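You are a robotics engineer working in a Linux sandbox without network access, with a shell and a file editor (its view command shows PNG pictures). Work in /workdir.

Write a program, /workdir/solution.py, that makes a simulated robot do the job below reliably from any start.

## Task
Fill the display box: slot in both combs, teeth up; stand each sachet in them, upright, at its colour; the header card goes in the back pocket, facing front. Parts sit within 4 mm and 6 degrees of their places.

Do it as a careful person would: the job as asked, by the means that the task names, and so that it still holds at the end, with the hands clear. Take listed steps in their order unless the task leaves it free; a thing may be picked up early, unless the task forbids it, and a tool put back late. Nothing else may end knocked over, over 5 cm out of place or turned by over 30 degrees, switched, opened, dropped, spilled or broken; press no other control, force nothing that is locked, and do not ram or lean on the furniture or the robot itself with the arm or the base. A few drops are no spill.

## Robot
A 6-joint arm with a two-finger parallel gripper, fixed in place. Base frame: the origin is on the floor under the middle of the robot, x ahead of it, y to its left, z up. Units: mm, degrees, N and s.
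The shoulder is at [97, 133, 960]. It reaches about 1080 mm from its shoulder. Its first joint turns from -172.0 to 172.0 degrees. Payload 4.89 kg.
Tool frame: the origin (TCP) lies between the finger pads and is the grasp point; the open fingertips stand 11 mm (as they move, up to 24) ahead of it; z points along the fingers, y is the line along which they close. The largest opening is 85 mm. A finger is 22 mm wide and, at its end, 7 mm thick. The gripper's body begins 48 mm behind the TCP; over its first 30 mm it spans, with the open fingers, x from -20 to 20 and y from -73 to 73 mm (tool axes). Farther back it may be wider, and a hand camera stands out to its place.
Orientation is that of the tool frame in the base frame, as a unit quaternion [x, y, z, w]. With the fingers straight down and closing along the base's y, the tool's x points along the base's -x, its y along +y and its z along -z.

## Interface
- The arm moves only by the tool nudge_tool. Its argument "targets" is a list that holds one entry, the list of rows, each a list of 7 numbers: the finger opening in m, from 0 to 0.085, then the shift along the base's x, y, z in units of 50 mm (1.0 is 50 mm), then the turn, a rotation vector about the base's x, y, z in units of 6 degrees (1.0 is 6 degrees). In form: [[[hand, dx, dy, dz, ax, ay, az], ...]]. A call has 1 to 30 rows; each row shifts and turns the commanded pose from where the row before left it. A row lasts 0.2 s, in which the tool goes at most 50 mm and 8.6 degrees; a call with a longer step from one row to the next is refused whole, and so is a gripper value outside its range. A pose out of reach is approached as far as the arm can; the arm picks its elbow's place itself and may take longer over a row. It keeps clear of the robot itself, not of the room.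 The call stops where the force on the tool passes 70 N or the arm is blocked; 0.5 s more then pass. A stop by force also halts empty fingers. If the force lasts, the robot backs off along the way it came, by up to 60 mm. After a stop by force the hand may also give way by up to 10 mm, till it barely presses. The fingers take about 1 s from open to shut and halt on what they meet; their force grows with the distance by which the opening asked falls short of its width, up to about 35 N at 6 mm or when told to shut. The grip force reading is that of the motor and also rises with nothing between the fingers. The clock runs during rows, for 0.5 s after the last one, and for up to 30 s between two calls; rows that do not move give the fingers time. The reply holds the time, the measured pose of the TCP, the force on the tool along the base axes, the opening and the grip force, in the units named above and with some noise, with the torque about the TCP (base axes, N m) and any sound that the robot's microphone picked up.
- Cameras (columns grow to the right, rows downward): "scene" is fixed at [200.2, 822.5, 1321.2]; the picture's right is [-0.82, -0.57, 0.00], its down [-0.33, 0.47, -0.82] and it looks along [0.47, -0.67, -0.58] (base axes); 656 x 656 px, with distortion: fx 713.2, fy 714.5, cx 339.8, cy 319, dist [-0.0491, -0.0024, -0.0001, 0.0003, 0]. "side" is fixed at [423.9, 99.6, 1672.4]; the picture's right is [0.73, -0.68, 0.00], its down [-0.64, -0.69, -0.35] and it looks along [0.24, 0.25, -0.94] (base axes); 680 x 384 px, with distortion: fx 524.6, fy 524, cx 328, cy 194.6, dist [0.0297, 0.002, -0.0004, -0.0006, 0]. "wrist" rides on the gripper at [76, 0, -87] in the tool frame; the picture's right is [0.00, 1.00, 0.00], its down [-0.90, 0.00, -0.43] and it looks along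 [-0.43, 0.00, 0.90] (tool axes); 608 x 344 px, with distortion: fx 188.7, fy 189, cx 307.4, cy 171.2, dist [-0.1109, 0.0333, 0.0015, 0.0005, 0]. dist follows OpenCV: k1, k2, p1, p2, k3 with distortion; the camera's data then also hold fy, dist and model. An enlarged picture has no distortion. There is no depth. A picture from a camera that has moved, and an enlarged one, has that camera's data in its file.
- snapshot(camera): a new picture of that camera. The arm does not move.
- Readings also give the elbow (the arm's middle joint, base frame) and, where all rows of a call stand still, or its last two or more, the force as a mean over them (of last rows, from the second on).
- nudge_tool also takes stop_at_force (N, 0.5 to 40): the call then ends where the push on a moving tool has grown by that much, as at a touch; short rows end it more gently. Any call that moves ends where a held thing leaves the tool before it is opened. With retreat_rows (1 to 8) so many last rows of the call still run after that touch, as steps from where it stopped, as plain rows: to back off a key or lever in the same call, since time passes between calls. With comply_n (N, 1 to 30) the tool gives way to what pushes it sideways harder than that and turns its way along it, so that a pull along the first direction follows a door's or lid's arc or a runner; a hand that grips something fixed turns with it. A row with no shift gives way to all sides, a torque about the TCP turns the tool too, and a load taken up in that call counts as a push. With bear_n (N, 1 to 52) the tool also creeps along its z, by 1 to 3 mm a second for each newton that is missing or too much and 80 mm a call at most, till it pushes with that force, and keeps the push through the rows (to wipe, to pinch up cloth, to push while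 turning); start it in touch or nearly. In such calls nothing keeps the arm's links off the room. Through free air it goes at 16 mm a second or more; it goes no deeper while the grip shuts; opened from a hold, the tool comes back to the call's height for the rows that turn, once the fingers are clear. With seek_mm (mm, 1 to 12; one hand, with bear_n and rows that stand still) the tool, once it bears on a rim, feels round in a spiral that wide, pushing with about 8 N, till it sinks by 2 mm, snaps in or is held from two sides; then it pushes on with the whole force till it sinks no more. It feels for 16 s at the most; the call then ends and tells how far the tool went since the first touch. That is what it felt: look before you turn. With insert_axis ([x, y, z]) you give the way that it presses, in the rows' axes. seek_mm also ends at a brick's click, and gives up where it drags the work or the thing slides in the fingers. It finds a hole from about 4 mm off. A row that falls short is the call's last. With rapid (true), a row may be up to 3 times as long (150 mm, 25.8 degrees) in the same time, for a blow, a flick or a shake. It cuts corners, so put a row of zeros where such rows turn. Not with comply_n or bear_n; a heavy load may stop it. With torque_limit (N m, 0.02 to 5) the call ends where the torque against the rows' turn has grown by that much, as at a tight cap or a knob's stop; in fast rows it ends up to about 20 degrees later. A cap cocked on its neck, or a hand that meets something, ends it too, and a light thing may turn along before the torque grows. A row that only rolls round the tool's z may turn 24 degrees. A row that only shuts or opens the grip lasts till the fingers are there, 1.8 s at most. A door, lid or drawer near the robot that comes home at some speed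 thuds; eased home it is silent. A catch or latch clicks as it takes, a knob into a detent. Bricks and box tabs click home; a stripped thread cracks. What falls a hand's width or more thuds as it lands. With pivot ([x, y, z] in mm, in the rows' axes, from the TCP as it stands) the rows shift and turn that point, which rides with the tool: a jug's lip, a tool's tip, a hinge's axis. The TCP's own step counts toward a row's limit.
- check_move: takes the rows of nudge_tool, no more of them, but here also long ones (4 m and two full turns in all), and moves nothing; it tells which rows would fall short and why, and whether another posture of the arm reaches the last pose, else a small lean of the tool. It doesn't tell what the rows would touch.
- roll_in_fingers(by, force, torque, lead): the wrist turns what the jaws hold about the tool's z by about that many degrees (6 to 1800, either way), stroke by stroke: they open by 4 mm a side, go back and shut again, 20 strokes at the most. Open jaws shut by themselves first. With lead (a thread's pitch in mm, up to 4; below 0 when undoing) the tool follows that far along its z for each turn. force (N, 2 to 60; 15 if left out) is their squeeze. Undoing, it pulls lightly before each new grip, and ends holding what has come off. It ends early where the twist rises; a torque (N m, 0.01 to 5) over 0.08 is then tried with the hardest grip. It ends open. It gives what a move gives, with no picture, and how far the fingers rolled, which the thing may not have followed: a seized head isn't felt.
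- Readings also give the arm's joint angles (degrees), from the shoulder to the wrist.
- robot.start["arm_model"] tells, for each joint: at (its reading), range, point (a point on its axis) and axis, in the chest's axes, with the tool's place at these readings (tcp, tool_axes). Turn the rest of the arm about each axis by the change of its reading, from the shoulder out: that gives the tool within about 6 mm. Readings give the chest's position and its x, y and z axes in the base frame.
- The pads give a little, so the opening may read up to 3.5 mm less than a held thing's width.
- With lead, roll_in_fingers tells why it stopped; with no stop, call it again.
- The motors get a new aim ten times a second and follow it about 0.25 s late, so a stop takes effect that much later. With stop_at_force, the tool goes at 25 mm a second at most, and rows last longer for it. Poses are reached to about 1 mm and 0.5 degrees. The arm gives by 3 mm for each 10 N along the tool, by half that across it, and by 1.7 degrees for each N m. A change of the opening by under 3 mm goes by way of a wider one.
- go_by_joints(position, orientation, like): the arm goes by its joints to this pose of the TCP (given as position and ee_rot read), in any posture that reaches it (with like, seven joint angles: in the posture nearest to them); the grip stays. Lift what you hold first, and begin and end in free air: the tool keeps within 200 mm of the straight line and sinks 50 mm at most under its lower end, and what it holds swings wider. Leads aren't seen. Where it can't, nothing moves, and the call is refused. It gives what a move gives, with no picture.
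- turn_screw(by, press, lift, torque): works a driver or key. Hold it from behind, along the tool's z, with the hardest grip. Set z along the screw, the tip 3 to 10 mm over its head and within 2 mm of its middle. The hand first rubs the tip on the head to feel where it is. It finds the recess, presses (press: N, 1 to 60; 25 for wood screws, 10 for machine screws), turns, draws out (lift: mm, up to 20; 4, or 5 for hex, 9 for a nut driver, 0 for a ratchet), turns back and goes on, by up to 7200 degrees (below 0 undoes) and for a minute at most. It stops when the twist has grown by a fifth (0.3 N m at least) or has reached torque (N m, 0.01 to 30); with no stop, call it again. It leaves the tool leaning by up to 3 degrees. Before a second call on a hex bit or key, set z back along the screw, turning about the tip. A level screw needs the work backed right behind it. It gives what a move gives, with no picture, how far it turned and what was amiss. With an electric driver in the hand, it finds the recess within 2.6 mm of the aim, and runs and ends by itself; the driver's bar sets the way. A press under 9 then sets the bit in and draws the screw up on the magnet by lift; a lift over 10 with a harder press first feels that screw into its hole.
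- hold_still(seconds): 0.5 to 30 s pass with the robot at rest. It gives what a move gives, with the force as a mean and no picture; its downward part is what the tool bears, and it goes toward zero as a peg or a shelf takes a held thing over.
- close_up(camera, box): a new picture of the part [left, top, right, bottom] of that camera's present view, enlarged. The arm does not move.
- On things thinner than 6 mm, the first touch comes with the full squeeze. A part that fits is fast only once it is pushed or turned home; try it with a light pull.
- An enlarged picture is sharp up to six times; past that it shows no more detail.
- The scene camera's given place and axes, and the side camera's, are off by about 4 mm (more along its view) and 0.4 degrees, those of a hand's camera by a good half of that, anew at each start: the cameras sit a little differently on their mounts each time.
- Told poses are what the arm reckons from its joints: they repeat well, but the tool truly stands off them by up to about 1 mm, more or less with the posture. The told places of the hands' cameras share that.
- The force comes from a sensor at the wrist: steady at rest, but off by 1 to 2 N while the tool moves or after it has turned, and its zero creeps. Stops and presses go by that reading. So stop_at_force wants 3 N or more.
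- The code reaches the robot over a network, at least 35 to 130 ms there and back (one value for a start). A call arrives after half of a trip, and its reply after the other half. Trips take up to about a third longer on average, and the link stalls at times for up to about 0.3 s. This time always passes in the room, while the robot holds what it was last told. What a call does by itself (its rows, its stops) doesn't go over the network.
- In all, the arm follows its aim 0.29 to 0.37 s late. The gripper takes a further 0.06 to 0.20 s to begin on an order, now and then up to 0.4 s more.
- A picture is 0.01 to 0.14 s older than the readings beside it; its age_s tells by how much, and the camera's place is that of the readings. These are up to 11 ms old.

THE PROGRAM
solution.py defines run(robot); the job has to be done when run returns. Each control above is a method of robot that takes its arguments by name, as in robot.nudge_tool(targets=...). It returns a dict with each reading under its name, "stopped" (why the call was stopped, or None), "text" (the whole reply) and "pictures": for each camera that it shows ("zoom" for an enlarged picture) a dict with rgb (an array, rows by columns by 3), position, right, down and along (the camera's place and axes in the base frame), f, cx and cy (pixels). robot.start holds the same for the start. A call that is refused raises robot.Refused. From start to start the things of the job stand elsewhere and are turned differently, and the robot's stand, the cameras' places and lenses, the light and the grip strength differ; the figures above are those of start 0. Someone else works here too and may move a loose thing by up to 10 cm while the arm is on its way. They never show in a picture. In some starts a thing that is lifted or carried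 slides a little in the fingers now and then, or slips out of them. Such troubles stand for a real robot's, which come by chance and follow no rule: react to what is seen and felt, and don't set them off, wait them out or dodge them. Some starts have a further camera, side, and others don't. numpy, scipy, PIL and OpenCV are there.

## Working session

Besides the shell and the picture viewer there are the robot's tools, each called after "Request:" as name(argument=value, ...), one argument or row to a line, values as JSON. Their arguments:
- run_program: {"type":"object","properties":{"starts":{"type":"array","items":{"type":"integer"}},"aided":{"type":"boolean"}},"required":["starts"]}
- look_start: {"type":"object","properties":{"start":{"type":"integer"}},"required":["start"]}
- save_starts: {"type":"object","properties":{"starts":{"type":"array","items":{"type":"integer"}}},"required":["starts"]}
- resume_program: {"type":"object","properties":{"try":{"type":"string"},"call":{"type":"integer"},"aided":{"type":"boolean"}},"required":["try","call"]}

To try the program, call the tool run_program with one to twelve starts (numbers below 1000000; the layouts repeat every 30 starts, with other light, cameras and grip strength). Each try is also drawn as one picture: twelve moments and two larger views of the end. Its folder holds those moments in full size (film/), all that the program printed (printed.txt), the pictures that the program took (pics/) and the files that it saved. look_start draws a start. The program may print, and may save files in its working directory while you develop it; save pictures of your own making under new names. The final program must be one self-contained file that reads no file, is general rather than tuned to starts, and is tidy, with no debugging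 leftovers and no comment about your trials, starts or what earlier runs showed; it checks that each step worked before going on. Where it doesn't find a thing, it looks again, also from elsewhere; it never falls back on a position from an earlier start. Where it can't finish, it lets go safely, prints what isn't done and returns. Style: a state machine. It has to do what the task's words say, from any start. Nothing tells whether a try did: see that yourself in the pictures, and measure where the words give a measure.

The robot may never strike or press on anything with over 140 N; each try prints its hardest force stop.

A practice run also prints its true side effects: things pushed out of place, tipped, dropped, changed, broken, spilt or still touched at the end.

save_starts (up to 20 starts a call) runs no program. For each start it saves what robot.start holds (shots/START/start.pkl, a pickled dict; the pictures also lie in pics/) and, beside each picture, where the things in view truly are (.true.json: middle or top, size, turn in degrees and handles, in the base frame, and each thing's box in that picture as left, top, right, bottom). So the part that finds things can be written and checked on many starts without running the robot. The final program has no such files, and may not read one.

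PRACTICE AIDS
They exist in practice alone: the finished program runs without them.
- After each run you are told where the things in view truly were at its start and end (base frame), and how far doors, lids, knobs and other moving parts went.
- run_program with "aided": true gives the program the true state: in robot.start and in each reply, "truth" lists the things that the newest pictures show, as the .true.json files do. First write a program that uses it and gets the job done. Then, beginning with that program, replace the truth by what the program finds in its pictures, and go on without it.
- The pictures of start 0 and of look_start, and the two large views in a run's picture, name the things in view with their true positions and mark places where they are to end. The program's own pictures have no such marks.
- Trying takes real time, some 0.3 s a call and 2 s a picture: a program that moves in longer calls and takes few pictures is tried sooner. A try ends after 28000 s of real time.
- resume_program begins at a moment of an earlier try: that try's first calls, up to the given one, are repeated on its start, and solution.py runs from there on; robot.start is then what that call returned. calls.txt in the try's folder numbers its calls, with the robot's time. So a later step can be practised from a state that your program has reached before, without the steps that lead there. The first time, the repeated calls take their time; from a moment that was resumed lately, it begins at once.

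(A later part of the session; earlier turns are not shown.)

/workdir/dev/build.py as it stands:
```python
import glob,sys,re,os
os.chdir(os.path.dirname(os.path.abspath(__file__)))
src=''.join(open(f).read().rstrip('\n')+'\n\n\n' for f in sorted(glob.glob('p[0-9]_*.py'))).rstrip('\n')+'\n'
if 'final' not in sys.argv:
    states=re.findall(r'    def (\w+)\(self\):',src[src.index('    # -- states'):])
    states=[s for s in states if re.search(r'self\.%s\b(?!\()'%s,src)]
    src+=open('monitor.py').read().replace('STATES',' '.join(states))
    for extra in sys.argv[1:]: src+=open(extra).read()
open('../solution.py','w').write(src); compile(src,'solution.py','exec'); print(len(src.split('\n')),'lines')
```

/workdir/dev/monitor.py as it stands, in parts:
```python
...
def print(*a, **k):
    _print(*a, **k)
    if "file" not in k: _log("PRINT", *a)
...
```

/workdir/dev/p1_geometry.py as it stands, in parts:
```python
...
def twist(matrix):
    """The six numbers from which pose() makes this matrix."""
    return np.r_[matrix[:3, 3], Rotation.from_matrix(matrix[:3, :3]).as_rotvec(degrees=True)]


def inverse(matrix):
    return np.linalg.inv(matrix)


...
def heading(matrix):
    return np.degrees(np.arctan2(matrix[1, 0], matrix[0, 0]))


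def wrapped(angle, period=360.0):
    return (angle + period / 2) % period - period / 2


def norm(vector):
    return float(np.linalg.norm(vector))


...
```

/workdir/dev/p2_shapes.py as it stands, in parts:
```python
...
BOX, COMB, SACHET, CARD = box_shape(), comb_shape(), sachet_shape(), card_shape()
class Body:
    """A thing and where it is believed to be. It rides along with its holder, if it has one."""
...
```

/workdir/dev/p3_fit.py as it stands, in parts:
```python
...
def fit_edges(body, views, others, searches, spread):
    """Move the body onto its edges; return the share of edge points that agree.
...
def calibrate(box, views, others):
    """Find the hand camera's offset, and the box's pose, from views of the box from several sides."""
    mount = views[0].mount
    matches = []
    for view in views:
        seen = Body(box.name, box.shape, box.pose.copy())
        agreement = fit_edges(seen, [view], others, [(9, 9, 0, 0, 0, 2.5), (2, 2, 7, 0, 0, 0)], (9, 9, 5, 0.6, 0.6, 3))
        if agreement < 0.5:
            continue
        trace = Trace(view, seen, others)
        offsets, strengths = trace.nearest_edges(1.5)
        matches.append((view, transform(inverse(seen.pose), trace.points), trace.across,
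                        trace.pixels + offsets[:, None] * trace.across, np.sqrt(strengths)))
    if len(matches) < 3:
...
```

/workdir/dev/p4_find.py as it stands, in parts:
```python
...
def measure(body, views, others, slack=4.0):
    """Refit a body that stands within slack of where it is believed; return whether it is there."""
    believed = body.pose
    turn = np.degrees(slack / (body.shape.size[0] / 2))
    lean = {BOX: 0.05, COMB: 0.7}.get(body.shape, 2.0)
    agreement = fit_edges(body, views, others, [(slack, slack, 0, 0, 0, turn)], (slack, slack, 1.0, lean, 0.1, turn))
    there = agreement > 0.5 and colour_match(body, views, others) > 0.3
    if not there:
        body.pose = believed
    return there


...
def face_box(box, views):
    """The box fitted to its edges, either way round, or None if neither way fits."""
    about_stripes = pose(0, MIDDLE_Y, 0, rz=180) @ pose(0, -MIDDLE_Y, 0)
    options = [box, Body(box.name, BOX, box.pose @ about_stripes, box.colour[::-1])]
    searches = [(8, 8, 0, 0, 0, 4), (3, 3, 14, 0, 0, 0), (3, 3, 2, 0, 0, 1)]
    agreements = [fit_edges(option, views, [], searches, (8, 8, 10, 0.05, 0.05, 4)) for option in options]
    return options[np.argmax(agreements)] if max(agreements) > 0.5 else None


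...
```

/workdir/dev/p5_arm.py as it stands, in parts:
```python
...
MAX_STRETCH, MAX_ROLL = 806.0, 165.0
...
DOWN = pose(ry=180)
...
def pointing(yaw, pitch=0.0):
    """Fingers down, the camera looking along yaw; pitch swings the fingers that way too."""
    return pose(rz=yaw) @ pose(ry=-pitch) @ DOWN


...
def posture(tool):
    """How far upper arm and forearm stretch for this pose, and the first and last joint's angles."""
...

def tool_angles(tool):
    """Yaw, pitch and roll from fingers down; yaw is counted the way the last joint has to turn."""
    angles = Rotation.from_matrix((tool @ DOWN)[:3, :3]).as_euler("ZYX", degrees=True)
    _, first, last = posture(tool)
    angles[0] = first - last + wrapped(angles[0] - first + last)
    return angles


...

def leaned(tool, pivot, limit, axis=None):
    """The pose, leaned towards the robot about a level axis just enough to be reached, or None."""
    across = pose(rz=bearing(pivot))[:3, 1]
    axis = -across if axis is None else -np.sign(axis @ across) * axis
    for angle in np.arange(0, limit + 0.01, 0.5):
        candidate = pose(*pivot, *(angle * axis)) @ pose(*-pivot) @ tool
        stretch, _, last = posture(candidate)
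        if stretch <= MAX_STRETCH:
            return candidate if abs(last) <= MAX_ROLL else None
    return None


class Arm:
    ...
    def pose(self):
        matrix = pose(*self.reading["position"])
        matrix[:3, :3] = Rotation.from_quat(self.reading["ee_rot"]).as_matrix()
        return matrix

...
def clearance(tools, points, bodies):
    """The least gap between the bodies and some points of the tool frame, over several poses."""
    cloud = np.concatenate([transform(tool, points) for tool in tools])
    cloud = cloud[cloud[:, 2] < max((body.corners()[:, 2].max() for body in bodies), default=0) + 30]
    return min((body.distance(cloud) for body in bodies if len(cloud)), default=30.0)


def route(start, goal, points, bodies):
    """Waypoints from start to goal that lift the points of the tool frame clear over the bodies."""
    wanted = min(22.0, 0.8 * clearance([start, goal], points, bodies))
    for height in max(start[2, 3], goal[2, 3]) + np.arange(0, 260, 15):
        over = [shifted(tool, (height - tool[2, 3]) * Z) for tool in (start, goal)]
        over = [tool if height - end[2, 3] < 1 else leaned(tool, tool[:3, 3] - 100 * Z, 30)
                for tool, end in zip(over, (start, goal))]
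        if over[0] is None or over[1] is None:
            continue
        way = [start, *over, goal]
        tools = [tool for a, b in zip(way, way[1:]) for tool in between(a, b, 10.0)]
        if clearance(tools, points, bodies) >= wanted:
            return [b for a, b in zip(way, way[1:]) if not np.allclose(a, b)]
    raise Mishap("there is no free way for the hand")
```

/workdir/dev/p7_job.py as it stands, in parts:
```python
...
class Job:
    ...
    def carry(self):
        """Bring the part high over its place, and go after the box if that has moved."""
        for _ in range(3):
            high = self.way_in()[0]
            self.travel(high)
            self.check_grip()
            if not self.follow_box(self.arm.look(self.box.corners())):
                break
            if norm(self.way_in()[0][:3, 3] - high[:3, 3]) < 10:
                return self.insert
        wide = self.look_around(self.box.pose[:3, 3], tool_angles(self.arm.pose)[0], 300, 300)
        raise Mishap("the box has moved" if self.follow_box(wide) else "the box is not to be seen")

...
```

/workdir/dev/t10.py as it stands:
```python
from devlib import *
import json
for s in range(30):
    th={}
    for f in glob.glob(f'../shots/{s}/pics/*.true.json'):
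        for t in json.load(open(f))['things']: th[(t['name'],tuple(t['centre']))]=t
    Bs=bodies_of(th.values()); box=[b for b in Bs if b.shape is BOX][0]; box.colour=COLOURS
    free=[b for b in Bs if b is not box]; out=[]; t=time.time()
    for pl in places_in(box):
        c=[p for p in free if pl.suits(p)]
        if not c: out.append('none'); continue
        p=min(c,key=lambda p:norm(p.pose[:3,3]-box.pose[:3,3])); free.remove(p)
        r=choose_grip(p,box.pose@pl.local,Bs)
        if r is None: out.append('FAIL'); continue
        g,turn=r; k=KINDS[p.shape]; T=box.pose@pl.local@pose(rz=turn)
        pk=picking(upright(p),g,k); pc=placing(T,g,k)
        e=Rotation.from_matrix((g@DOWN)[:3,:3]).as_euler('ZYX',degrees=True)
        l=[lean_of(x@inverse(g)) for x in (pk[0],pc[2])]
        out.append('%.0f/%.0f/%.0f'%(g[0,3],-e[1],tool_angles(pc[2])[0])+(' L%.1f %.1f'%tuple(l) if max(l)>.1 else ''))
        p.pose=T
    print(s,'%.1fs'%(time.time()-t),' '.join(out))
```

Request:
run_program(
  starts=[0,5,13,16],
  aided=true,
)

```text
start 0: the program ran to its end; ended at 19 s after 8 calls; force stops 0; side effects: none; picture: runs/010_start0/film.png
truly, at the start (base frame, mm): display box middle [722.0, 360.0, 748.0], turned -44.0 degrees; card comb middle [620.0, 260.0, 745.0], turned -46.0 degrees; card comb middle [646.0, 286.0, 745.0], turned -46.0 degrees; mint sachet middle [792.0, 175.0, 764.0], turned 46.0 degrees; mint sachet middle [507.0, 503.0, 764.0], turned 31.0 degrees; mint sachet middle [859.0, 110.0, 764.0], turned 46.0 degrees; chamomile sachet middle [539.0, 449.0, 764.0], turned 31.0 degrees; chamomile sachet middle [837.0, 132.0, 764.0], turned 46.0 degrees; chamomile sachet middle [491.0, 529.0, 764.0], turned 31.0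 degrees; hibiscus sachet middle [815.0, 153.0, 764.0], turned 46.0 degrees; hibiscus sachet middle [523.0, 476.0, 764.0], turned 31.0 degrees; hibiscus sachet middle [555.0, 423.0, 764.0], turned 31.0 degrees; header card middle [599.0, 570.0, 791.0], turned -60.0 degrees; comb rack middle [633.0, 273.0, 728.0], turned 44.0 degrees
truly, at the end (base frame, mm): display box middle [722.0, 360.0, 748.0], turned -44.0 degrees; card comb middle [620.0, 260.0, 745.0], turned -46.0 degrees; card comb middle [646.0, 286.0, 745.0], turned -46.0 degrees; mint sachet middle [792.0, 175.0, 764.0], turned 46.0 degrees; mint sachet middle [507.0, 503.0, 764.0], turned 31.0 degrees; mint sachet middle [859.0, 110.0, 764.0], turned 46.0 degrees; chamomile sachet middle [539.0, 449.0, 764.0], turned 31.0 degrees; chamomile sachet middle [837.0, 132.0, 764.0], turned 46.0 degrees; chamomile sachet middle [491.0, 529.0, 764.0], turned 31.0 degrees; hibiscus sachet middle [815.0, 153.0, 764.0], turned 46.0 degrees; hibiscus sachet middle [523.0, 476.0, 764.0], turned 31.0 degrees; hibiscus sachet middle [555.0, 423.0, 764.0], turned 31.0 degrees; header card middle [599.0, 570.0, 791.0], turned -60.0 degrees; comb rack middle [633.0, 273.0, 728.0], turned 44.0 degrees; sachet rack middle [826.0, 143.0, 734.0], turned -44.0 degrees; crimping iron cord middle [843.0, 575.0, 729.0]
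ile "solution.py", line 553, in colour_match
    for view, (colour, weight, points) in itertools.product(views, pattern_of(body)):
                                                                   ~~~~~~~~~~^^^^^^
  File "solution.py", line 508, in pattern_of
    return box_pattern(body.colour)
  File "solution.py", line 485, in box_pattern
    pattern = [(colour, 1 / 3, grid(k * STRIPE + xs, ys, FLOOR)) for k, colour in enumerate(stripes, -1)]
                                                                                  ~~~~~~~~~^^^^^^^^^^^^^
TypeError: 'NoneType' object is not iterable

start 5: the program ran to its end; ended at 19 s after 8 calls; force stops 0; side effects: none; picture: runs/010_start5/film.png
truly, at the start (base frame, mm): display box middle [870.0, 417.0, 748.0], turned -45.0 degrees; card comb middle [749.0, 333.0, 745.0], turned -40.0 degrees; card comb middle [772.0, 361.0, 745.0], turned -40.0 degrees; mint sachet middle [910.0, 238.0, 764.0], turned 33.0 degrees; mint sachet middle [612.0, 539.0, 764.0], turned 20.0 degrees; mint sachet middle [960.0, 159.0, 764.0], turned 33.0 degrees; chamomile sachet middle [634.0, 481.0, 764.0], turned 20.0 degrees; chamomile sachet middle [944.0, 185.0, 764.0], turned 33.0 degrees; chamomile sachet middle [601.0, 568.0, 764.0], turned 20.0 degrees; hibiscus sachet middle [927.0, 212.0, 764.0], turned 33.0 degrees; hibiscus sachet middle [623.0, 510.0, 764.0], turned 20.0 degrees; hibiscus sachet middle [645.0, 452.0, 764.0], turned 20.0 degrees; header card middle [712.0, 595.0, 791.0], turned -34.0 degrees
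truly, at the end (base frame, mm): display box middle [870.0, 417.0, 748.0], turned -45.0 degrees; card comb middle [749.0, 333.0, 745.0], turned -40.0 degrees; card comb middle [772.0, 361.0, 745.0], turned -40.0 degrees; mint sachet middle [910.0, 238.0, 764.0], turned 33.0 degrees; mint sachet middle [612.0, 539.0, 764.0], turned 20.0 degrees; mint sachet middle [960.0, 159.0, 764.0], turned 33.0 degrees; chamomile sachet middle [634.0, 481.0, 764.0], turned 20.0 degrees; chamomile sachet middle [944.0, 185.0, 764.0], turned 33.0 degrees; chamomile sachet middle [601.0, 568.0, 764.0], turned 20.0 degrees; hibiscus sachet middle [927.0, 212.0, 764.0], turned 33.0 degrees; hibiscus sachet middle [623.0, 510.0, 764.0], turned 20.0 degrees; hibiscus sachet middle [645.0, 452.0, 764.0], turned 20.0 degrees; header card middle [712.0, 595.0, 791.0], turned -34.0 degrees; comb rack middle [760.0, 347.0, 728.0], turned 50.0 degrees; sachet rack middle [935.0, 198.0, 734.0], turned -57.0 degrees; crimping iron cord middle [949.0, 610.0, 729.0]
ile "solution.py", line 553, in colour_match
    for view, (colour, weight, points) in itertools.product(views, pattern_of(body)):
                                                                   ~~~~~~~~~~^^^^^^
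  File "solution.py", line 508, in pattern_of
    return box_pattern(body.colour)
  File "solution.py", line 485, in box_pattern
    pattern = [(colour, 1 / 3, grid(k * STRIPE + xs, ys, FLOOR)) for k, colour in enumerate(stripes, -1)]
                                                                                  ~~~~~~~~~^^^^^^^^^^^^^
TypeError: 'NoneType' object is not iterable

start 13: the program ran to its end; ended at 178 s after 78 calls; force stops 0; side effects: none; picture: runs/010_start13/film.png
truly, at the start (base frame, mm): display box middle [919.0, 387.0, 748.0], turned -38.0 degrees; card comb middle [723.0, 321.0, 745.0], turned -58.0 degrees; card comb middle [754.0, 340.0, 745.0], turned -58.0 degrees; mint sachet middle [871.0, 198.0, 764.0], turned 50.0 degrees; mint sachet middle [616.0, 547.0, 764.0], turned 58.0 degrees; mint sachet middle [942.0, 138.0, 764.0], turned 50.0 degrees; chamomile sachet middle [669.0, 514.0, 764.0], turned 58.0 degrees; chamomile sachet middle [918.0, 158.0, 764.0], turned 50.0 degrees; chamomile sachet middle [590.0, 563.0, 764.0], turned 58.0 degrees; hibiscus sachet middle [894.0, 178.0, 764.0], turned 50.0 degrees; hibiscus sachet middle [643.0, 530.0, 764.0], turned 58.0 degrees; hibiscus sachet middle [695.0, 497.0, 764.0], turned 58.0 degrees; header card middle [722.0, 619.0, 791.0], turned -43.0 degrees
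truly, at the end (base frame, mm): display box middle [919.0, 387.0, 748.0], turned -38.0 degrees; card comb middle [723.0, 321.0, 745.0], turned -58.0 degrees; card comb middle [754.0, 340.0, 745.0], turned -58.0 degrees; mint sachet middle [871.0, 198.0, 764.0], turned 50.0 degrees; mint sachet middle [616.0, 547.0, 764.0], turned 58.0 degrees; mint sachet middle [942.0, 138.0, 764.0], turned 50.0 degrees; chamomile sachet middle [669.0, 514.0, 764.0], turned 58.0 degrees; chamomile sachet middle [918.0, 158.0, 764.0], turned 50.0 degrees; chamomile sachet middle [590.0, 563.0, 764.0], turned 58.0 degrees; hibiscus sachet middle [894.0, 178.0, 764.0], turned 50.0 degrees; hibiscus sachet middle [643.0, 530.0, 764.0], turned 58.0 degrees; hibiscus sachet middle [695.0, 497.0, 764.0], turned 58.0 degrees; header card middle [722.0, 619.0, 791.0], turned -43.0 degrees; comb rack middle [739.0, 331.0, 728.0], turned 32.0 degrees; sachet rack middle [906.0, 168.0, 734.0], turned -40.0 degrees; crimping iron cord middle [949.0, 610.0, 729.0]
calibrate_camera: the arm fell short of its aim
calibrate_camera: the arm fell short of its aim
calibrate_camera: the arm fell short of its aim
calibrate_camera: the arm fell short of its aim
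calibrate_camera: the arm fell short of its aim
calibrate_camera: the arm fell short of its aim
calibrate_camera: the arm fell short of its aim
calibrate_camera: the arm fell short of its aim
calibrate_camera: the arm fell short of its aim
calibrate_camera: the arm fell short of its aim
calibrate_camera: the arm fell short of its aim
calibrate_camera: the arm fell short of its aim
calibrate_camera: the arm fell short of its aim
calibrate_camera: the arm fell short of its aim
calibrate_camera: the arm fell short of its aim
calibrate_camera: the arm fell short of its aim
calibrate_camera: the arm fell short of its aim
calibrate_camera: the arm fell short of its aim
calibrate_camera: the arm fell short of its aim
calibrate_camera: the arm fell short of its aim
calibrate_camera: the arm fell short of its aim
calibrate_camera: the arm fell short of its aim
calibrate_camera: the arm fell short of its aim
calibrate_camera: the arm fell short of its aim
calibrate_camera: the arm fell short of its aim
calibrate_camera: the arm fell short of its aim
Not done: the box was not found

start 16: the program ran to its end; ended at 20 s after 8 calls; force stops 0; side effects: none; picture: runs/010_start16/film.png
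truly, at the start (base frame, mm): display box middle [781.0, 460.0, 748.0], turned 148.0 degrees; card comb middle [670.0, 349.0, 745.0], turned -42.0 degrees; card comb middle [694.0, 376.0, 745.0], turned -42.0 degrees; mint sachet middle [857.0, 314.0, 764.0], turned 35.0 degrees; mint sachet middle [493.0, 595.0, 764.0], turned 48.0 degrees; mint sachet middle [910.0, 238.0, 764.0], turned 35.0 degrees; chamomile sachet middle [539.0, 553.0, 764.0], turned 48.0 degrees; chamomile sachet middle [892.0, 264.0, 764.0], turned 35.0 degrees; chamomile sachet middle [470.0, 616.0, 764.0], turned 48.0 degrees; hibiscus sachet middle [874.0, 289.0, 764.0], turned 35.0 degrees; hibiscus sachet middle [516.0, 574.0, 764.0], turned 48.0 degrees; hibiscus sachet middle [562.0, 533.0, 764.0], turned 48.0 degrees; header card middle [627.0, 606.0, 791.0], turned -40.0 degrees; sachet rack middle [516.0, 574.0, 734.0], turned -42.0 degrees; comb rack middle [682.0, 362.0, 728.0], turned 48.0 degrees
truly, at the end (base frame, mm): display box middle [781.0, 460.0, 748.0], turned 148.0 degrees; card comb middle [670.0, 349.0, 745.0], turned -42.0 degrees; card comb middle [694.0, 376.0, 745.0], turned -42.0 degrees; mint sachet middle [857.0, 314.0, 764.0], turned 35.0 degrees; mint sachet middle [493.0, 595.0, 764.0], turned 48.0 degrees; mint sachet middle [910.0, 238.0, 764.0], turned 35.0 degrees; chamomile sachet middle [539.0, 553.0, 764.0], turned 48.0 degrees; chamomile sachet middle [892.0, 264.0, 764.0], turned 35.0 degrees; chamomile sachet middle [470.0, 616.0, 764.0], turned 48.0 degrees; hibiscus sachet middle [874.0, 289.0, 764.0], turned 35.0 degrees; hibiscus sachet middle [516.0, 574.0, 764.0], turned 48.0 degrees; hibiscus sachet middle [562.0, 533.0, 764.0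], turned 48.0 degrees; header card middle [627.0, 606.0, 791.0], turned -40.0 degrees; comb rack middle [682.0, 362.0, 728.0], turned 48.0 degrees; sachet rack middle [883.0, 276.0, 734.0], turned -55.0 degrees; crimping iron cord middle [843.0, 646.0, 729.0]
ile "solution.py", line 553, in colour_match
    for view, (colour, weight, points) in itertools.product(views, pattern_of(body)):
                                                                   ~~~~~~~~~~^^^^^^
  File "solution.py", line 508, in pattern_of
    return box_pattern(body.colour)
  File "solution.py", line 485, in box_pattern
    pattern = [(colour, 1 / 3, grid(k * STRIPE + xs, ys, FLOOR)) for k, colour in enumerate(stripes, -1)]
                                                                                  ~~~~~~~~~^^^^^^^^^^^^^
TypeError: 'NoneType' object is not iterable
```

```bash
cd /workdir; head -24 runs/010_start13/log.txt | cut -c1-330; head -20 runs/010_start0/log.txt | cut -c1-250
```

```text
STATE find_box | None cpu 1
    #1 t5 n19 d[665.3 -14.2   7. ] -> [883.6, 370.3, 1039.0] F[-1.0, -0.6, 0.7] T[0.1, -0.1, 0.07] w85.0 q7 -9 
    #2 shot 0 f 175
  fit display box v1 agree 0.93 colour 1.00 moved [-2.1 -2.1 -1.3 -0.  -0.   2.5] err [-2.  -0.6 -0.8] yaw 0.5 tilt 0/0.0
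  fit display box v1 agree 0.82 colour 1.00 moved [ 1.8  1.1 -1.5  0.  -0.   2.4] err [ 2.   7.7 -1. ] yaw -179.6 tilt 0/0.0
STATE calibrate_camera | None cpu 3
    #3 t9 n23 d[  -4.6   29.3 -122. ] -> [878.6, 376.5, 1038.8] F[0.1, 0.2, 2.6] T[0.02, 0.07, 0.09] w85.0 q7 -38 out of reach, approached as far as the arm can: row 5 (row 5: joint 3 at its end (1 is at the shoulder); short
PRINT calibrate_camera: the arm fell short of its aim
STATE recover | None cpu 3
STATE find_box | None cpu 3
    #4 t11 n7 d[ 6.  -6.6  0.8] -> [885.1, 369.6, 1039.7] F[-0.5, -0.1, 1.0] T[0.03, -0.01, 0.08] w85.0 q7 -9 
    #5 shot 1 f 175
  fit display box v1 agree 0.94 colour 1.00 moved [ 0.4 -5.  -1.4 -0.   0.   2.5] err [-2.1 -0.4 -0.9] yaw 0.5 tilt 0/0.0
  fit display box v1 agree 0.84 colour 1.00 moved [-0.7  3.9 -1.6  0.  -0.   2.5] err [ 2.1  7.4 -1.1] yaw -179.5 tilt 0/0.0
STATE calibrate_camera | None cpu 6
    #6 t16 n23 d[  -6.    30.2 -122.8] -> [878.9, 375.2, 1039.2] F[-1.1, -0.4, 2.8] T[0.08, -0.09, 0.09] w85.0 q7 -38 out of reach, approached as far as the arm can: row 5 (row 5: joint 3 at its end (1 is at the shoulder); short
PRINT calibrate_camera: the arm fell short of its aim
STATE recover | None cpu 6
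STATE find_box | None cpu 6
    #7 t18 n7 d[ 5.7 -5.3  0.4] -> [884.5, 369.9, 1039.3] F[-0.2, -0.6, 1.8] T[0.09, 0.04, 0.07] w85.0 q7 -9 
    #8 shot 2 f 175
  fit display box v1 agree 0.93 colour 1.00 moved [-2.1 -1.9 -1.6 -0.  -0.   2.5] err [-1.9 -0.4 -1.1] yaw 0.5 tilt 0/0.0
  fit display box v1 agree 0.83 colour 1.00 moved [ 1.7  0.9 -1.7  0.  -0.   2.4] err [ 1.9  7.4 -1.2] yaw -179.6 tilt 0/0.0
STATE calibrate_camera | None cpu 9
STATE find_box | None cpu 1
    #1 t4 n13 d[189.9 374.4 -30.4] -> [750.7, 374.8, 1039.8] F[0.7, 2.6, 1.6] T[-0.41, 0.08, -0.01] w85.3 q7 -10 
    #2 shot 0 f 175
  fit display box v1 agree 0.78 colour 0.97 moved [-1.5  0.   0.1 -0.  -0.   0.7] err [ 2.7 -1.4  0.6] yaw -0.3 tilt 0/0.0
  fit display box v1 agree 0.63 colour 0.97 moved [1.4 0.2 0.3 0.  0.  0.8] err [-2.7  9.6  0.8] yaw 179.8 tilt 0/0.0
STATE calibrate_camera | None cpu 4
    #3 t11 n20 d[ -49.2    3.2 -119.7] -> [701.0, 377.6, 920.0] F[1.8, 8.5, 5.3] T[-1.29, 0.13, -0.01] w85.3 q7 -116 
    #4 shot 1 f 286
  fit display box v1 agree 0.98 colour 1.00 moved [-2.1  2.9 -3.   0.   0.   0. ] err [ 0.6  1.5 -2.4] yaw -0.3 tilt 0/0.0
    #5 t15 n15 d[43.4  4.5 -2.9] -> [743.9, 381.4, 917.5] F[0.9, 3.8, 2.0] T[-0.58, 0.07, 0.01] w85.3 q7 -27 
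    #6 shot 2 f 434
  fit display box v1 agree 0.96 colour 0.97 moved [ 1.4 -1.5 -0.5  0.1 -0.   0. ] err [ 2.1  0.  -2.8] yaw -0.2 tilt 0/0.1
    #7 t19 n15 d[  1.1 -43.7  -0.8] -> [745.3, 336.9, 916.0] F[-1.3, -2.9, -1.9] T[0.44, -0.12, 0.01] w85.3 q7 60 
    #8 shot 3 f 286
  fit display box v1 agree 0.96 colour 0.96 moved [-1.4 -1.9  0.6 -0.  -0.  -0. ] err [ 0.7 -1.9 -2.3] yaw -0.3 tilt 0/0.1
  fit display box v3 agree 0.54 colour 0.97 moved [ 0.1 -0.   0.2  0.  -0.   0. ] err [ 0.7 -1.9 -2.1] yaw -0.3 tilt 0/0.1
  fit display box v3 agree 0.49 colour 0.97 moved [-0.1 -0.1  0.2  0.   0.   0. ] err [-0.7  9.8 -2.1] yaw 179.8 tilt 0/0.1
Traceback (most recent call last):
  File "solution.py", line 1276, in run
    try: _JOB[0].run()
```

```bash
cd /workdir/dev; python3 - <<'EOF'
s=open('p5_arm.py').read()
a=s.index("def tool_angles"); b=s.index("def leaned")
s=s[:a]+'''def tilt_and_yaw(tool):
    """The tool's tilt from fingers down, as a rotation vector, and its yaw as the last joint counts it."""
    axis = np.cross(-Z, tool[:3, 2])
    tilt = np.degrees(np.arccos(np.clip(-tool[2, 2], -1, 1))) * axis / max(norm(axis), 1e-9)
    _, first, last = posture(tool)
    return np.r_[tilt[:2], first - last + wrapped(heading(pose(0, 0, 0, *-tilt) @ tool @ DOWN) - first + last)]


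def between(start, end, step):
    """Poses on the way from start to end, at most step mm and 7 degrees apart."""
    first, last = (np.r_[tool[:3, 3], tilt_and_yaw(tool)] for tool in (start, end))
    count = int(max(norm((last - first)[:3]) / step, norm((last - first)[3:]) / 7.0)) + 1
    return [pose(*values[:5]) @ pointing(values[5]) for values in np.linspace(first, last, count + 1)[1:]]


'''+s[b:]
s=s.replace('''        if clearance(tools, points, bodies) >= wanted:''','''        if max(posture(tool)[0] for tool in tools) < MAX_STRETCH + 5 and clearance(tools, points, bodies) >= wanted:''')
open('p5_arm.py','w').write(s)
s=open('p7_job.py').read()
s=s.replace("tool_angles(self.arm.pose)[0]","tilt_and_yaw(self.arm.pose)[2]")
open('p7_job.py','w').write(s)
s=open('t10.py').read()
s=s.replace("tool_angles(pc[2])[0]","tilt_and_yaw(pc[2])[2]")
open('t10.py','w').write(s)
s=open('p3_fit.py').read()
s=s.replace("Body(box.name, box.shape, box.pose.copy())","Body(box.name, BOX, box.pose, box.colour)")
open('p3_fit.py','w').write(s)
s=open('p4_find.py').read()
s=s.replace("lean = {BOX: 0.05, COMB: 0.7}.get(body.shape, 2.0)","lean = {BOX: (0, 0), COMB: (0.7, 0.2)}.get(body.shape, (2.0, 0.2))").replace("(slack, slack, 1.0, lean, 0.1, turn))","(slack, slack, 1.0, *lean, turn))")
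s=s.replace("""    agreements = [fit_edges(option, views, [], searches, (8, 8, 10, 0.05, 0.05, 4)) for option in options]""","""    agreements = [np.mean([fit_edges(option, [view], [], searches, (8, 8, 10, 0, 0, 4)) for view in views])
                  for option in options]""")
open('p4_find.py','w').write(s)
EOF
python3 - <<'EOF'
from devlib import *
a=pose(800,300,950,5,-8,0)@pointing(10,20); b=pose(600,400,900)@pointing(-130,-30)
P=between(a,b,40); print(len(P),np.abs(P[-1]-b).max(), max(norm(twist(q@inverse(p))[3:]) for p,q in zip([a]+P,P)), tilt_and_yaw(a),tilt_and_yaw(b))
EOF
cat > rep.py <<'EOF'
import sys,re,glob
for run in sorted(glob.glob('/workdir/runs/%s_start*'%sys.argv[1]),key=lambda r:int(r.split('start')[1])):
    L=open(run+'/log.txt').read().split('\n')
    t=[l for l in L if l.startswith('    #') and ' t' in l[:14]][-1].split()[1]
    print(run[14:],t,[l for l in L if l.startswith('STATE')][-1].split('cpu')[1],[l.strip() for l in L if 'mount' in l][:1])
    st=''
    for i,l in enumerate(L):
        if l.startswith('STATE'): st=l[6:].split('cpu')[0]
        if l.startswith(('PRINT','Traceback','TRUE')) and 'is filled' not in l: print('   ',i+1,st,'::',l[:170])
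EOF
python3 build.py
```

```text
21 6.661338147750939e-16 6.874697978677017 [  8.3  -27.74   9.37] [  22.98  -19.28 -130.  ]
1275 lines
```

Request:
run_program(
  starts=[0,5,13,16],
  aided=true,
)

```text
start 0: the program ran to its end; ended at 443 s after 284 calls; force stops 0; side effects: none; picture: runs/011_start0/film.png
truly, at the start (base frame, mm): display box middle [722.0, 360.0, 748.0], turned -44.0 degrees; card comb middle [620.0, 260.0, 745.0], turned -46.0 degrees; card comb middle [646.0, 286.0, 745.0], turned -46.0 degrees; mint sachet middle [792.0, 175.0, 764.0], turned 46.0 degrees; mint sachet middle [507.0, 503.0, 764.0], turned 31.0 degrees; mint sachet middle [859.0, 110.0, 764.0], turned 46.0 degrees; chamomile sachet middle [539.0, 449.0, 764.0], turned 31.0 degrees; chamomile sachet middle [837.0, 132.0, 764.0], turned 46.0 degrees; chamomile sachet middle [491.0, 529.0, 764.0], turned 31.0 degrees; hibiscus sachet middle [815.0, 153.0, 764.0], turned 46.0 degrees; hibiscus sachet middle [523.0, 476.0, 764.0], turned 31.0 degrees; hibiscus sachet middle [555.0, 423.0, 764.0], turned 31.0 degrees; header card middle [599.0, 570.0, 791.0], turned -60.0 degrees; comb rack middle [633.0, 273.0, 728.0], turned 44.0 degrees
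truly, at the end (base frame, mm): display box middle [723.0, 359.0, 748.0], turned -44.0 degrees; card comb middle [699.0, 335.0, 745.0], turned -44.0 degrees; card comb middle [741.0, 378.0, 745.0], turned -44.0 degrees; mint sachet middle [659.0, 419.0, 776.0], turned 46.0 degrees; mint sachet middle [673.0, 403.0, 776.0], turned 46.0 degrees; mint sachet middle [690.0, 386.0, 776.0], turned 46.0 degrees; chamomile sachet middle [704.0, 371.0, 776.0], turned 46.0 degrees; chamomile sachet middle [721.0, 356.0, 776.0], turned 46.0 degrees; chamomile sachet middle [734.0, 343.0, 776.0], turned 46.0 degrees; hibiscus sachet middle [766.0, 313.0, 776.0], turned 46.0 degrees; hibiscus sachet middle [783.0, 297.0, 776.0], turned 46.0 degrees; hibiscus sachet middle [749.0, 327.0, 776.0], turned 46.0 degrees; header card middle [596.0, 570.0, 791.0], turned -60.0 degrees; comb rack middle [633.0, 273.0, 728.0], turned 44.0 degrees; sachet rack middle [826.0, 142.0, 734.0], turned -44.0 degrees; crimping iron plug middle [1064.0, 350.0, 764.0], turned -135.0 degrees
insert: the box is not where it was
insert: the box is not where it was
insert: the box is not where it was
insert: the box is not where it was
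insert: the box is not where it was
Not done: yellow sachet in slot 6, header card

start 5: the program ran to its end; ended at 765 s after 547 calls; force stops 0; side effects: none; picture: runs/011_start5/film.png
truly, at the start (base frame, mm): display box middle [870.0, 417.0, 748.0], turned -45.0 degrees; card comb middle [749.0, 333.0, 745.0], turned -40.0 degrees; card comb middle [772.0, 361.0, 745.0], turned -40.0 degrees; mint sachet middle [910.0, 238.0, 764.0], turned 33.0 degrees; mint sachet middle [612.0, 539.0, 764.0], turned 20.0 degrees; mint sachet middle [960.0, 159.0, 764.0], turned 33.0 degrees; chamomile sachet middle [634.0, 481.0, 764.0], turned 20.0 degrees; chamomile sachet middle [944.0, 185.0, 764.0], turned 33.0 degrees; chamomile sachet middle [601.0, 568.0, 764.0], turned 20.0 degrees; hibiscus sachet middle [927.0, 212.0, 764.0], turned 33.0 degrees; hibiscus sachet middle [623.0, 510.0, 764.0], turned 20.0 degrees; hibiscus sachet middle [645.0, 452.0, 764.0], turned 20.0 degrees; header card middle [712.0, 595.0, 791.0], turned -34.0 degrees
truly, at the end (base frame, mm): display box middle [879.0, 413.0, 748.0], turned -44.0 degrees; card comb middle [855.0, 389.0, 745.0], turned -44.0 degrees; card comb middle [896.0, 432.0, 745.0], turned -44.0 degrees; mint sachet middle [814.0, 471.0, 776.0], turned 47.0 degrees; mint sachet middle [843.0, 440.0, 776.0], turned 47.0 degrees; mint sachet middle [828.0, 454.0, 776.0], turned 46.0 degrees; chamomile sachet middle [875.0, 410.0, 776.0], turned 46.0 degrees; chamomile sachet middle [858.0, 426.0, 776.0], turned 46.0 degrees; chamomile sachet middle [891.0, 395.0, 776.0], turned 47.0 degrees; hibiscus sachet middle [906.0, 379.0, 776.0], turned 46.0 degrees; hibiscus sachet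 middle [939.0, 351.0, 776.0], turned 46.0 degrees; hibiscus sachet middle [922.0, 366.0, 776.0], turned 47.0 degrees; header card middle [709.0, 588.0, 791.0], turned -33.0 degrees; comb rack middle [760.0, 347.0, 728.0], turned 50.0 degrees; sachet rack middle [935.0, 200.0, 734.0], turned -56.0 degrees; crimping iron plug middle [1170.0, 385.0, 764.0], turned -135.0 degrees
the header card caught on the way in
the header card caught on the way in
the header card caught on the way in
the header card caught on the way in
the header card caught on the way in
the header card caught on the way in
the header card caught on the way in
the header card caught on the way in
the header card caught on the way in
the header card caught on the way in
the header card caught on the way in
the header card caught on the way in
the header card caught on the way in
the header card caught on the way in
the header card caught on the way in
the header card caught on the way in
the header card caught on the way in
the header card caught on the way in
the header card caught on the way in
the header card caught on the way in
the header card caught on the way in
the header card caught on the way in
the header card caught on the way in
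the header card caught on the way in
the header card caught on the way in
the header card caught on the way in
the header card caught on the way in
the header card caught on the way in
the header card caught on the way in
the header card caught on the way in
Not done: back comb, front comb, header card

start 13: the program ran to its end; ended at 533 s after 322 calls; force stops 0; side effects: none; picture: runs/011_start13/film.png
truly, at the start (base frame, mm): display box middle [919.0, 387.0, 748.0], turned -38.0 degrees; card comb middle [723.0, 321.0, 745.0], turned -58.0 degrees; card comb middle [754.0, 340.0, 745.0], turned -58.0 degrees; mint sachet middle [871.0, 198.0, 764.0], turned 50.0 degrees; mint sachet middle [616.0, 547.0, 764.0], turned 58.0 degrees; mint sachet middle [942.0, 138.0, 764.0], turned 50.0 degrees; chamomile sachet middle [669.0, 514.0, 764.0], turned 58.0 degrees; chamomile sachet middle [918.0, 158.0, 764.0], turned 50.0 degrees; chamomile sachet middle [590.0, 563.0, 764.0], turned 58.0 degrees; hibiscus sachet middle [894.0, 178.0, 764.0], turned 50.0 degrees; hibiscus sachet middle [643.0, 530.0, 764.0], turned 58.0 degrees; hibiscus sachet middle [695.0, 497.0, 764.0], turned 58.0 degrees; header card middle [722.0, 619.0, 791.0], turned -43.0 degrees
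truly, at the end (base frame, mm): display box middle [926.0, 384.0, 748.0], turned -38.0 degrees; card comb middle [905.0, 357.0, 745.0], turned -38.0 degrees; card comb middle [943.0, 404.0, 745.0], turned -38.0 degrees; mint sachet middle [856.0, 434.0, 776.0], turned 52.0 degrees; mint sachet middle [890.0, 408.0, 776.0], turned 52.0 degrees; mint sachet middle [873.0, 420.0, 776.0], turned 52.0 degrees; chamomile sachet middle [924.0, 380.0, 776.0], turned 52.0 degrees; chamomile sachet middle [907.0, 394.0, 776.0], turned 52.0 degrees; chamomile sachet middle [941.0, 366.0, 776.0], turned 52.0 degrees; hibiscus sachet middle [958.0, 354.0, 776.0], turned 52.0 degrees; hibiscus sachet middle [646.0, 529.0, 764.0], turned 57.0 degrees; hibiscus sachet middle [975.0, 341.0, 776.0], turned 52.0 degrees; header card middle [954.0, 438.0, 810.0], turned -39.0 degrees; sachet rack middle [910.0, 166.0, 734.0], turned -40.0 degrees; comb rack middle [739.0, 331.0, 728.0], turned 33.0 degrees; crimping iron plug middle [1170.0, 385.0, 764.0], turned -135.0 degrees
truly, parts that move: crimping iron jaw turns from 16 (shut) to 0 (open) degrees: 16 at the start, 16 to 16 on the way, 16 at the end
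insert: the red sachet met something over the box
insert: the red sachet met something over the box
insert: the red sachet met something over the box
insert: the red sachet met something over the box
insert: the red sachet met something over the box
approach: the header card is not where it was
carry: the box has moved
the header card caught on the way in
the header card caught on the way in
Not done: red sachet in slot 9, header card

start 16: the program ran to its end; ended at 554 s after 360 calls; force stops 0; side effects: none; picture: runs/011_start16/film.png
truly, at the start (base frame, mm): display box middle [781.0, 460.0, 748.0], turned 148.0 degrees; card comb middle [670.0, 349.0, 745.0], turned -42.0 degrees; card comb middle [694.0, 376.0, 745.0], turned -42.0 degrees; mint sachet middle [857.0, 314.0, 764.0], turned 35.0 degrees; mint sachet middle [493.0, 595.0, 764.0], turned 48.0 degrees; mint sachet middle [910.0, 238.0, 764.0], turned 35.0 degrees; chamomile sachet middle [539.0, 553.0, 764.0], turned 48.0 degrees; chamomile sachet middle [892.0, 264.0, 764.0], turned 35.0 degrees; chamomile sachet middle [470.0, 616.0, 764.0], turned 48.0 degrees; hibiscus sachet middle [874.0, 289.0, 764.0], turned 35.0 degrees; hibiscus sachet middle [516.0, 574.0, 764.0], turned 48.0 degrees; hibiscus sachet middle [562.0, 533.0, 764.0], turned 48.0 degrees; header card middle [627.0, 606.0, 791.0], turned -40.0 degrees; sachet rack middle [516.0, 574.0, 734.0], turned -42.0 degrees; comb rack middle [682.0, 362.0, 728.0], turned 48.0 degrees
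truly, at the end (base frame, mm): display box middle [781.0, 460.0, 748.0], turned 148.0 degrees; card comb middle [799.0, 489.0, 745.0], turned -32.0 degrees; card comb middle [767.0, 438.0, 745.0], turned -32.0 degrees; mint sachet middle [856.0, 418.0, 776.0], turned 58.0 degrees; mint sachet middle [819.0, 440.0, 776.0], turned 58.0 degrees; mint sachet middle [837.0, 429.0, 776.0], turned 58.0 degrees; chamomile sachet middle [783.0, 463.0, 776.0], turned 58.0 degrees; chamomile sachet middle [802.0, 453.0, 776.0], turned 58.0 degrees; chamomile sachet middle [767.0, 474.0, 776.0], turned 58.0 degrees; hibiscus sachet middle [746.0, 486.0, 776.0], turned 58.0 degrees; hibiscus sachet middle [710.0, 508.0, 776.0], turned 58.0 degrees; hibiscus sachet middle [728.0, 498.0, 776.0], turned 58.0 degrees; header card middle [748.0, 409.0, 791.0], turned 148.0 degrees; sachet rack middle [883.0, 277.0, 734.0], turned -55.0 degrees; comb rack middle [682.0, 362.0, 728.0], turned 48.0 degrees; crimping iron plug middle [1064.0, 421.0, 764.0], turned -135.0 degrees
truly, parts that move: crimping iron jaw turns from 16 (shut) to 0 (open) degrees: 16 at the start, 16 to 16 on the way, 16 at the end
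the header card caught on the way in
the header card caught on the way in
the header card caught on the way in
insert: the box is not where it was
the header card caught on the way in
the header card caught on the way in
the header card caught on the way in
grasp: the header card is not between the fingers
recover: stopped in row 3: the held thing left the tool; the commanded pose is now the measured one
Not done: back comb, front comb, yellow sachet in slot 6
```

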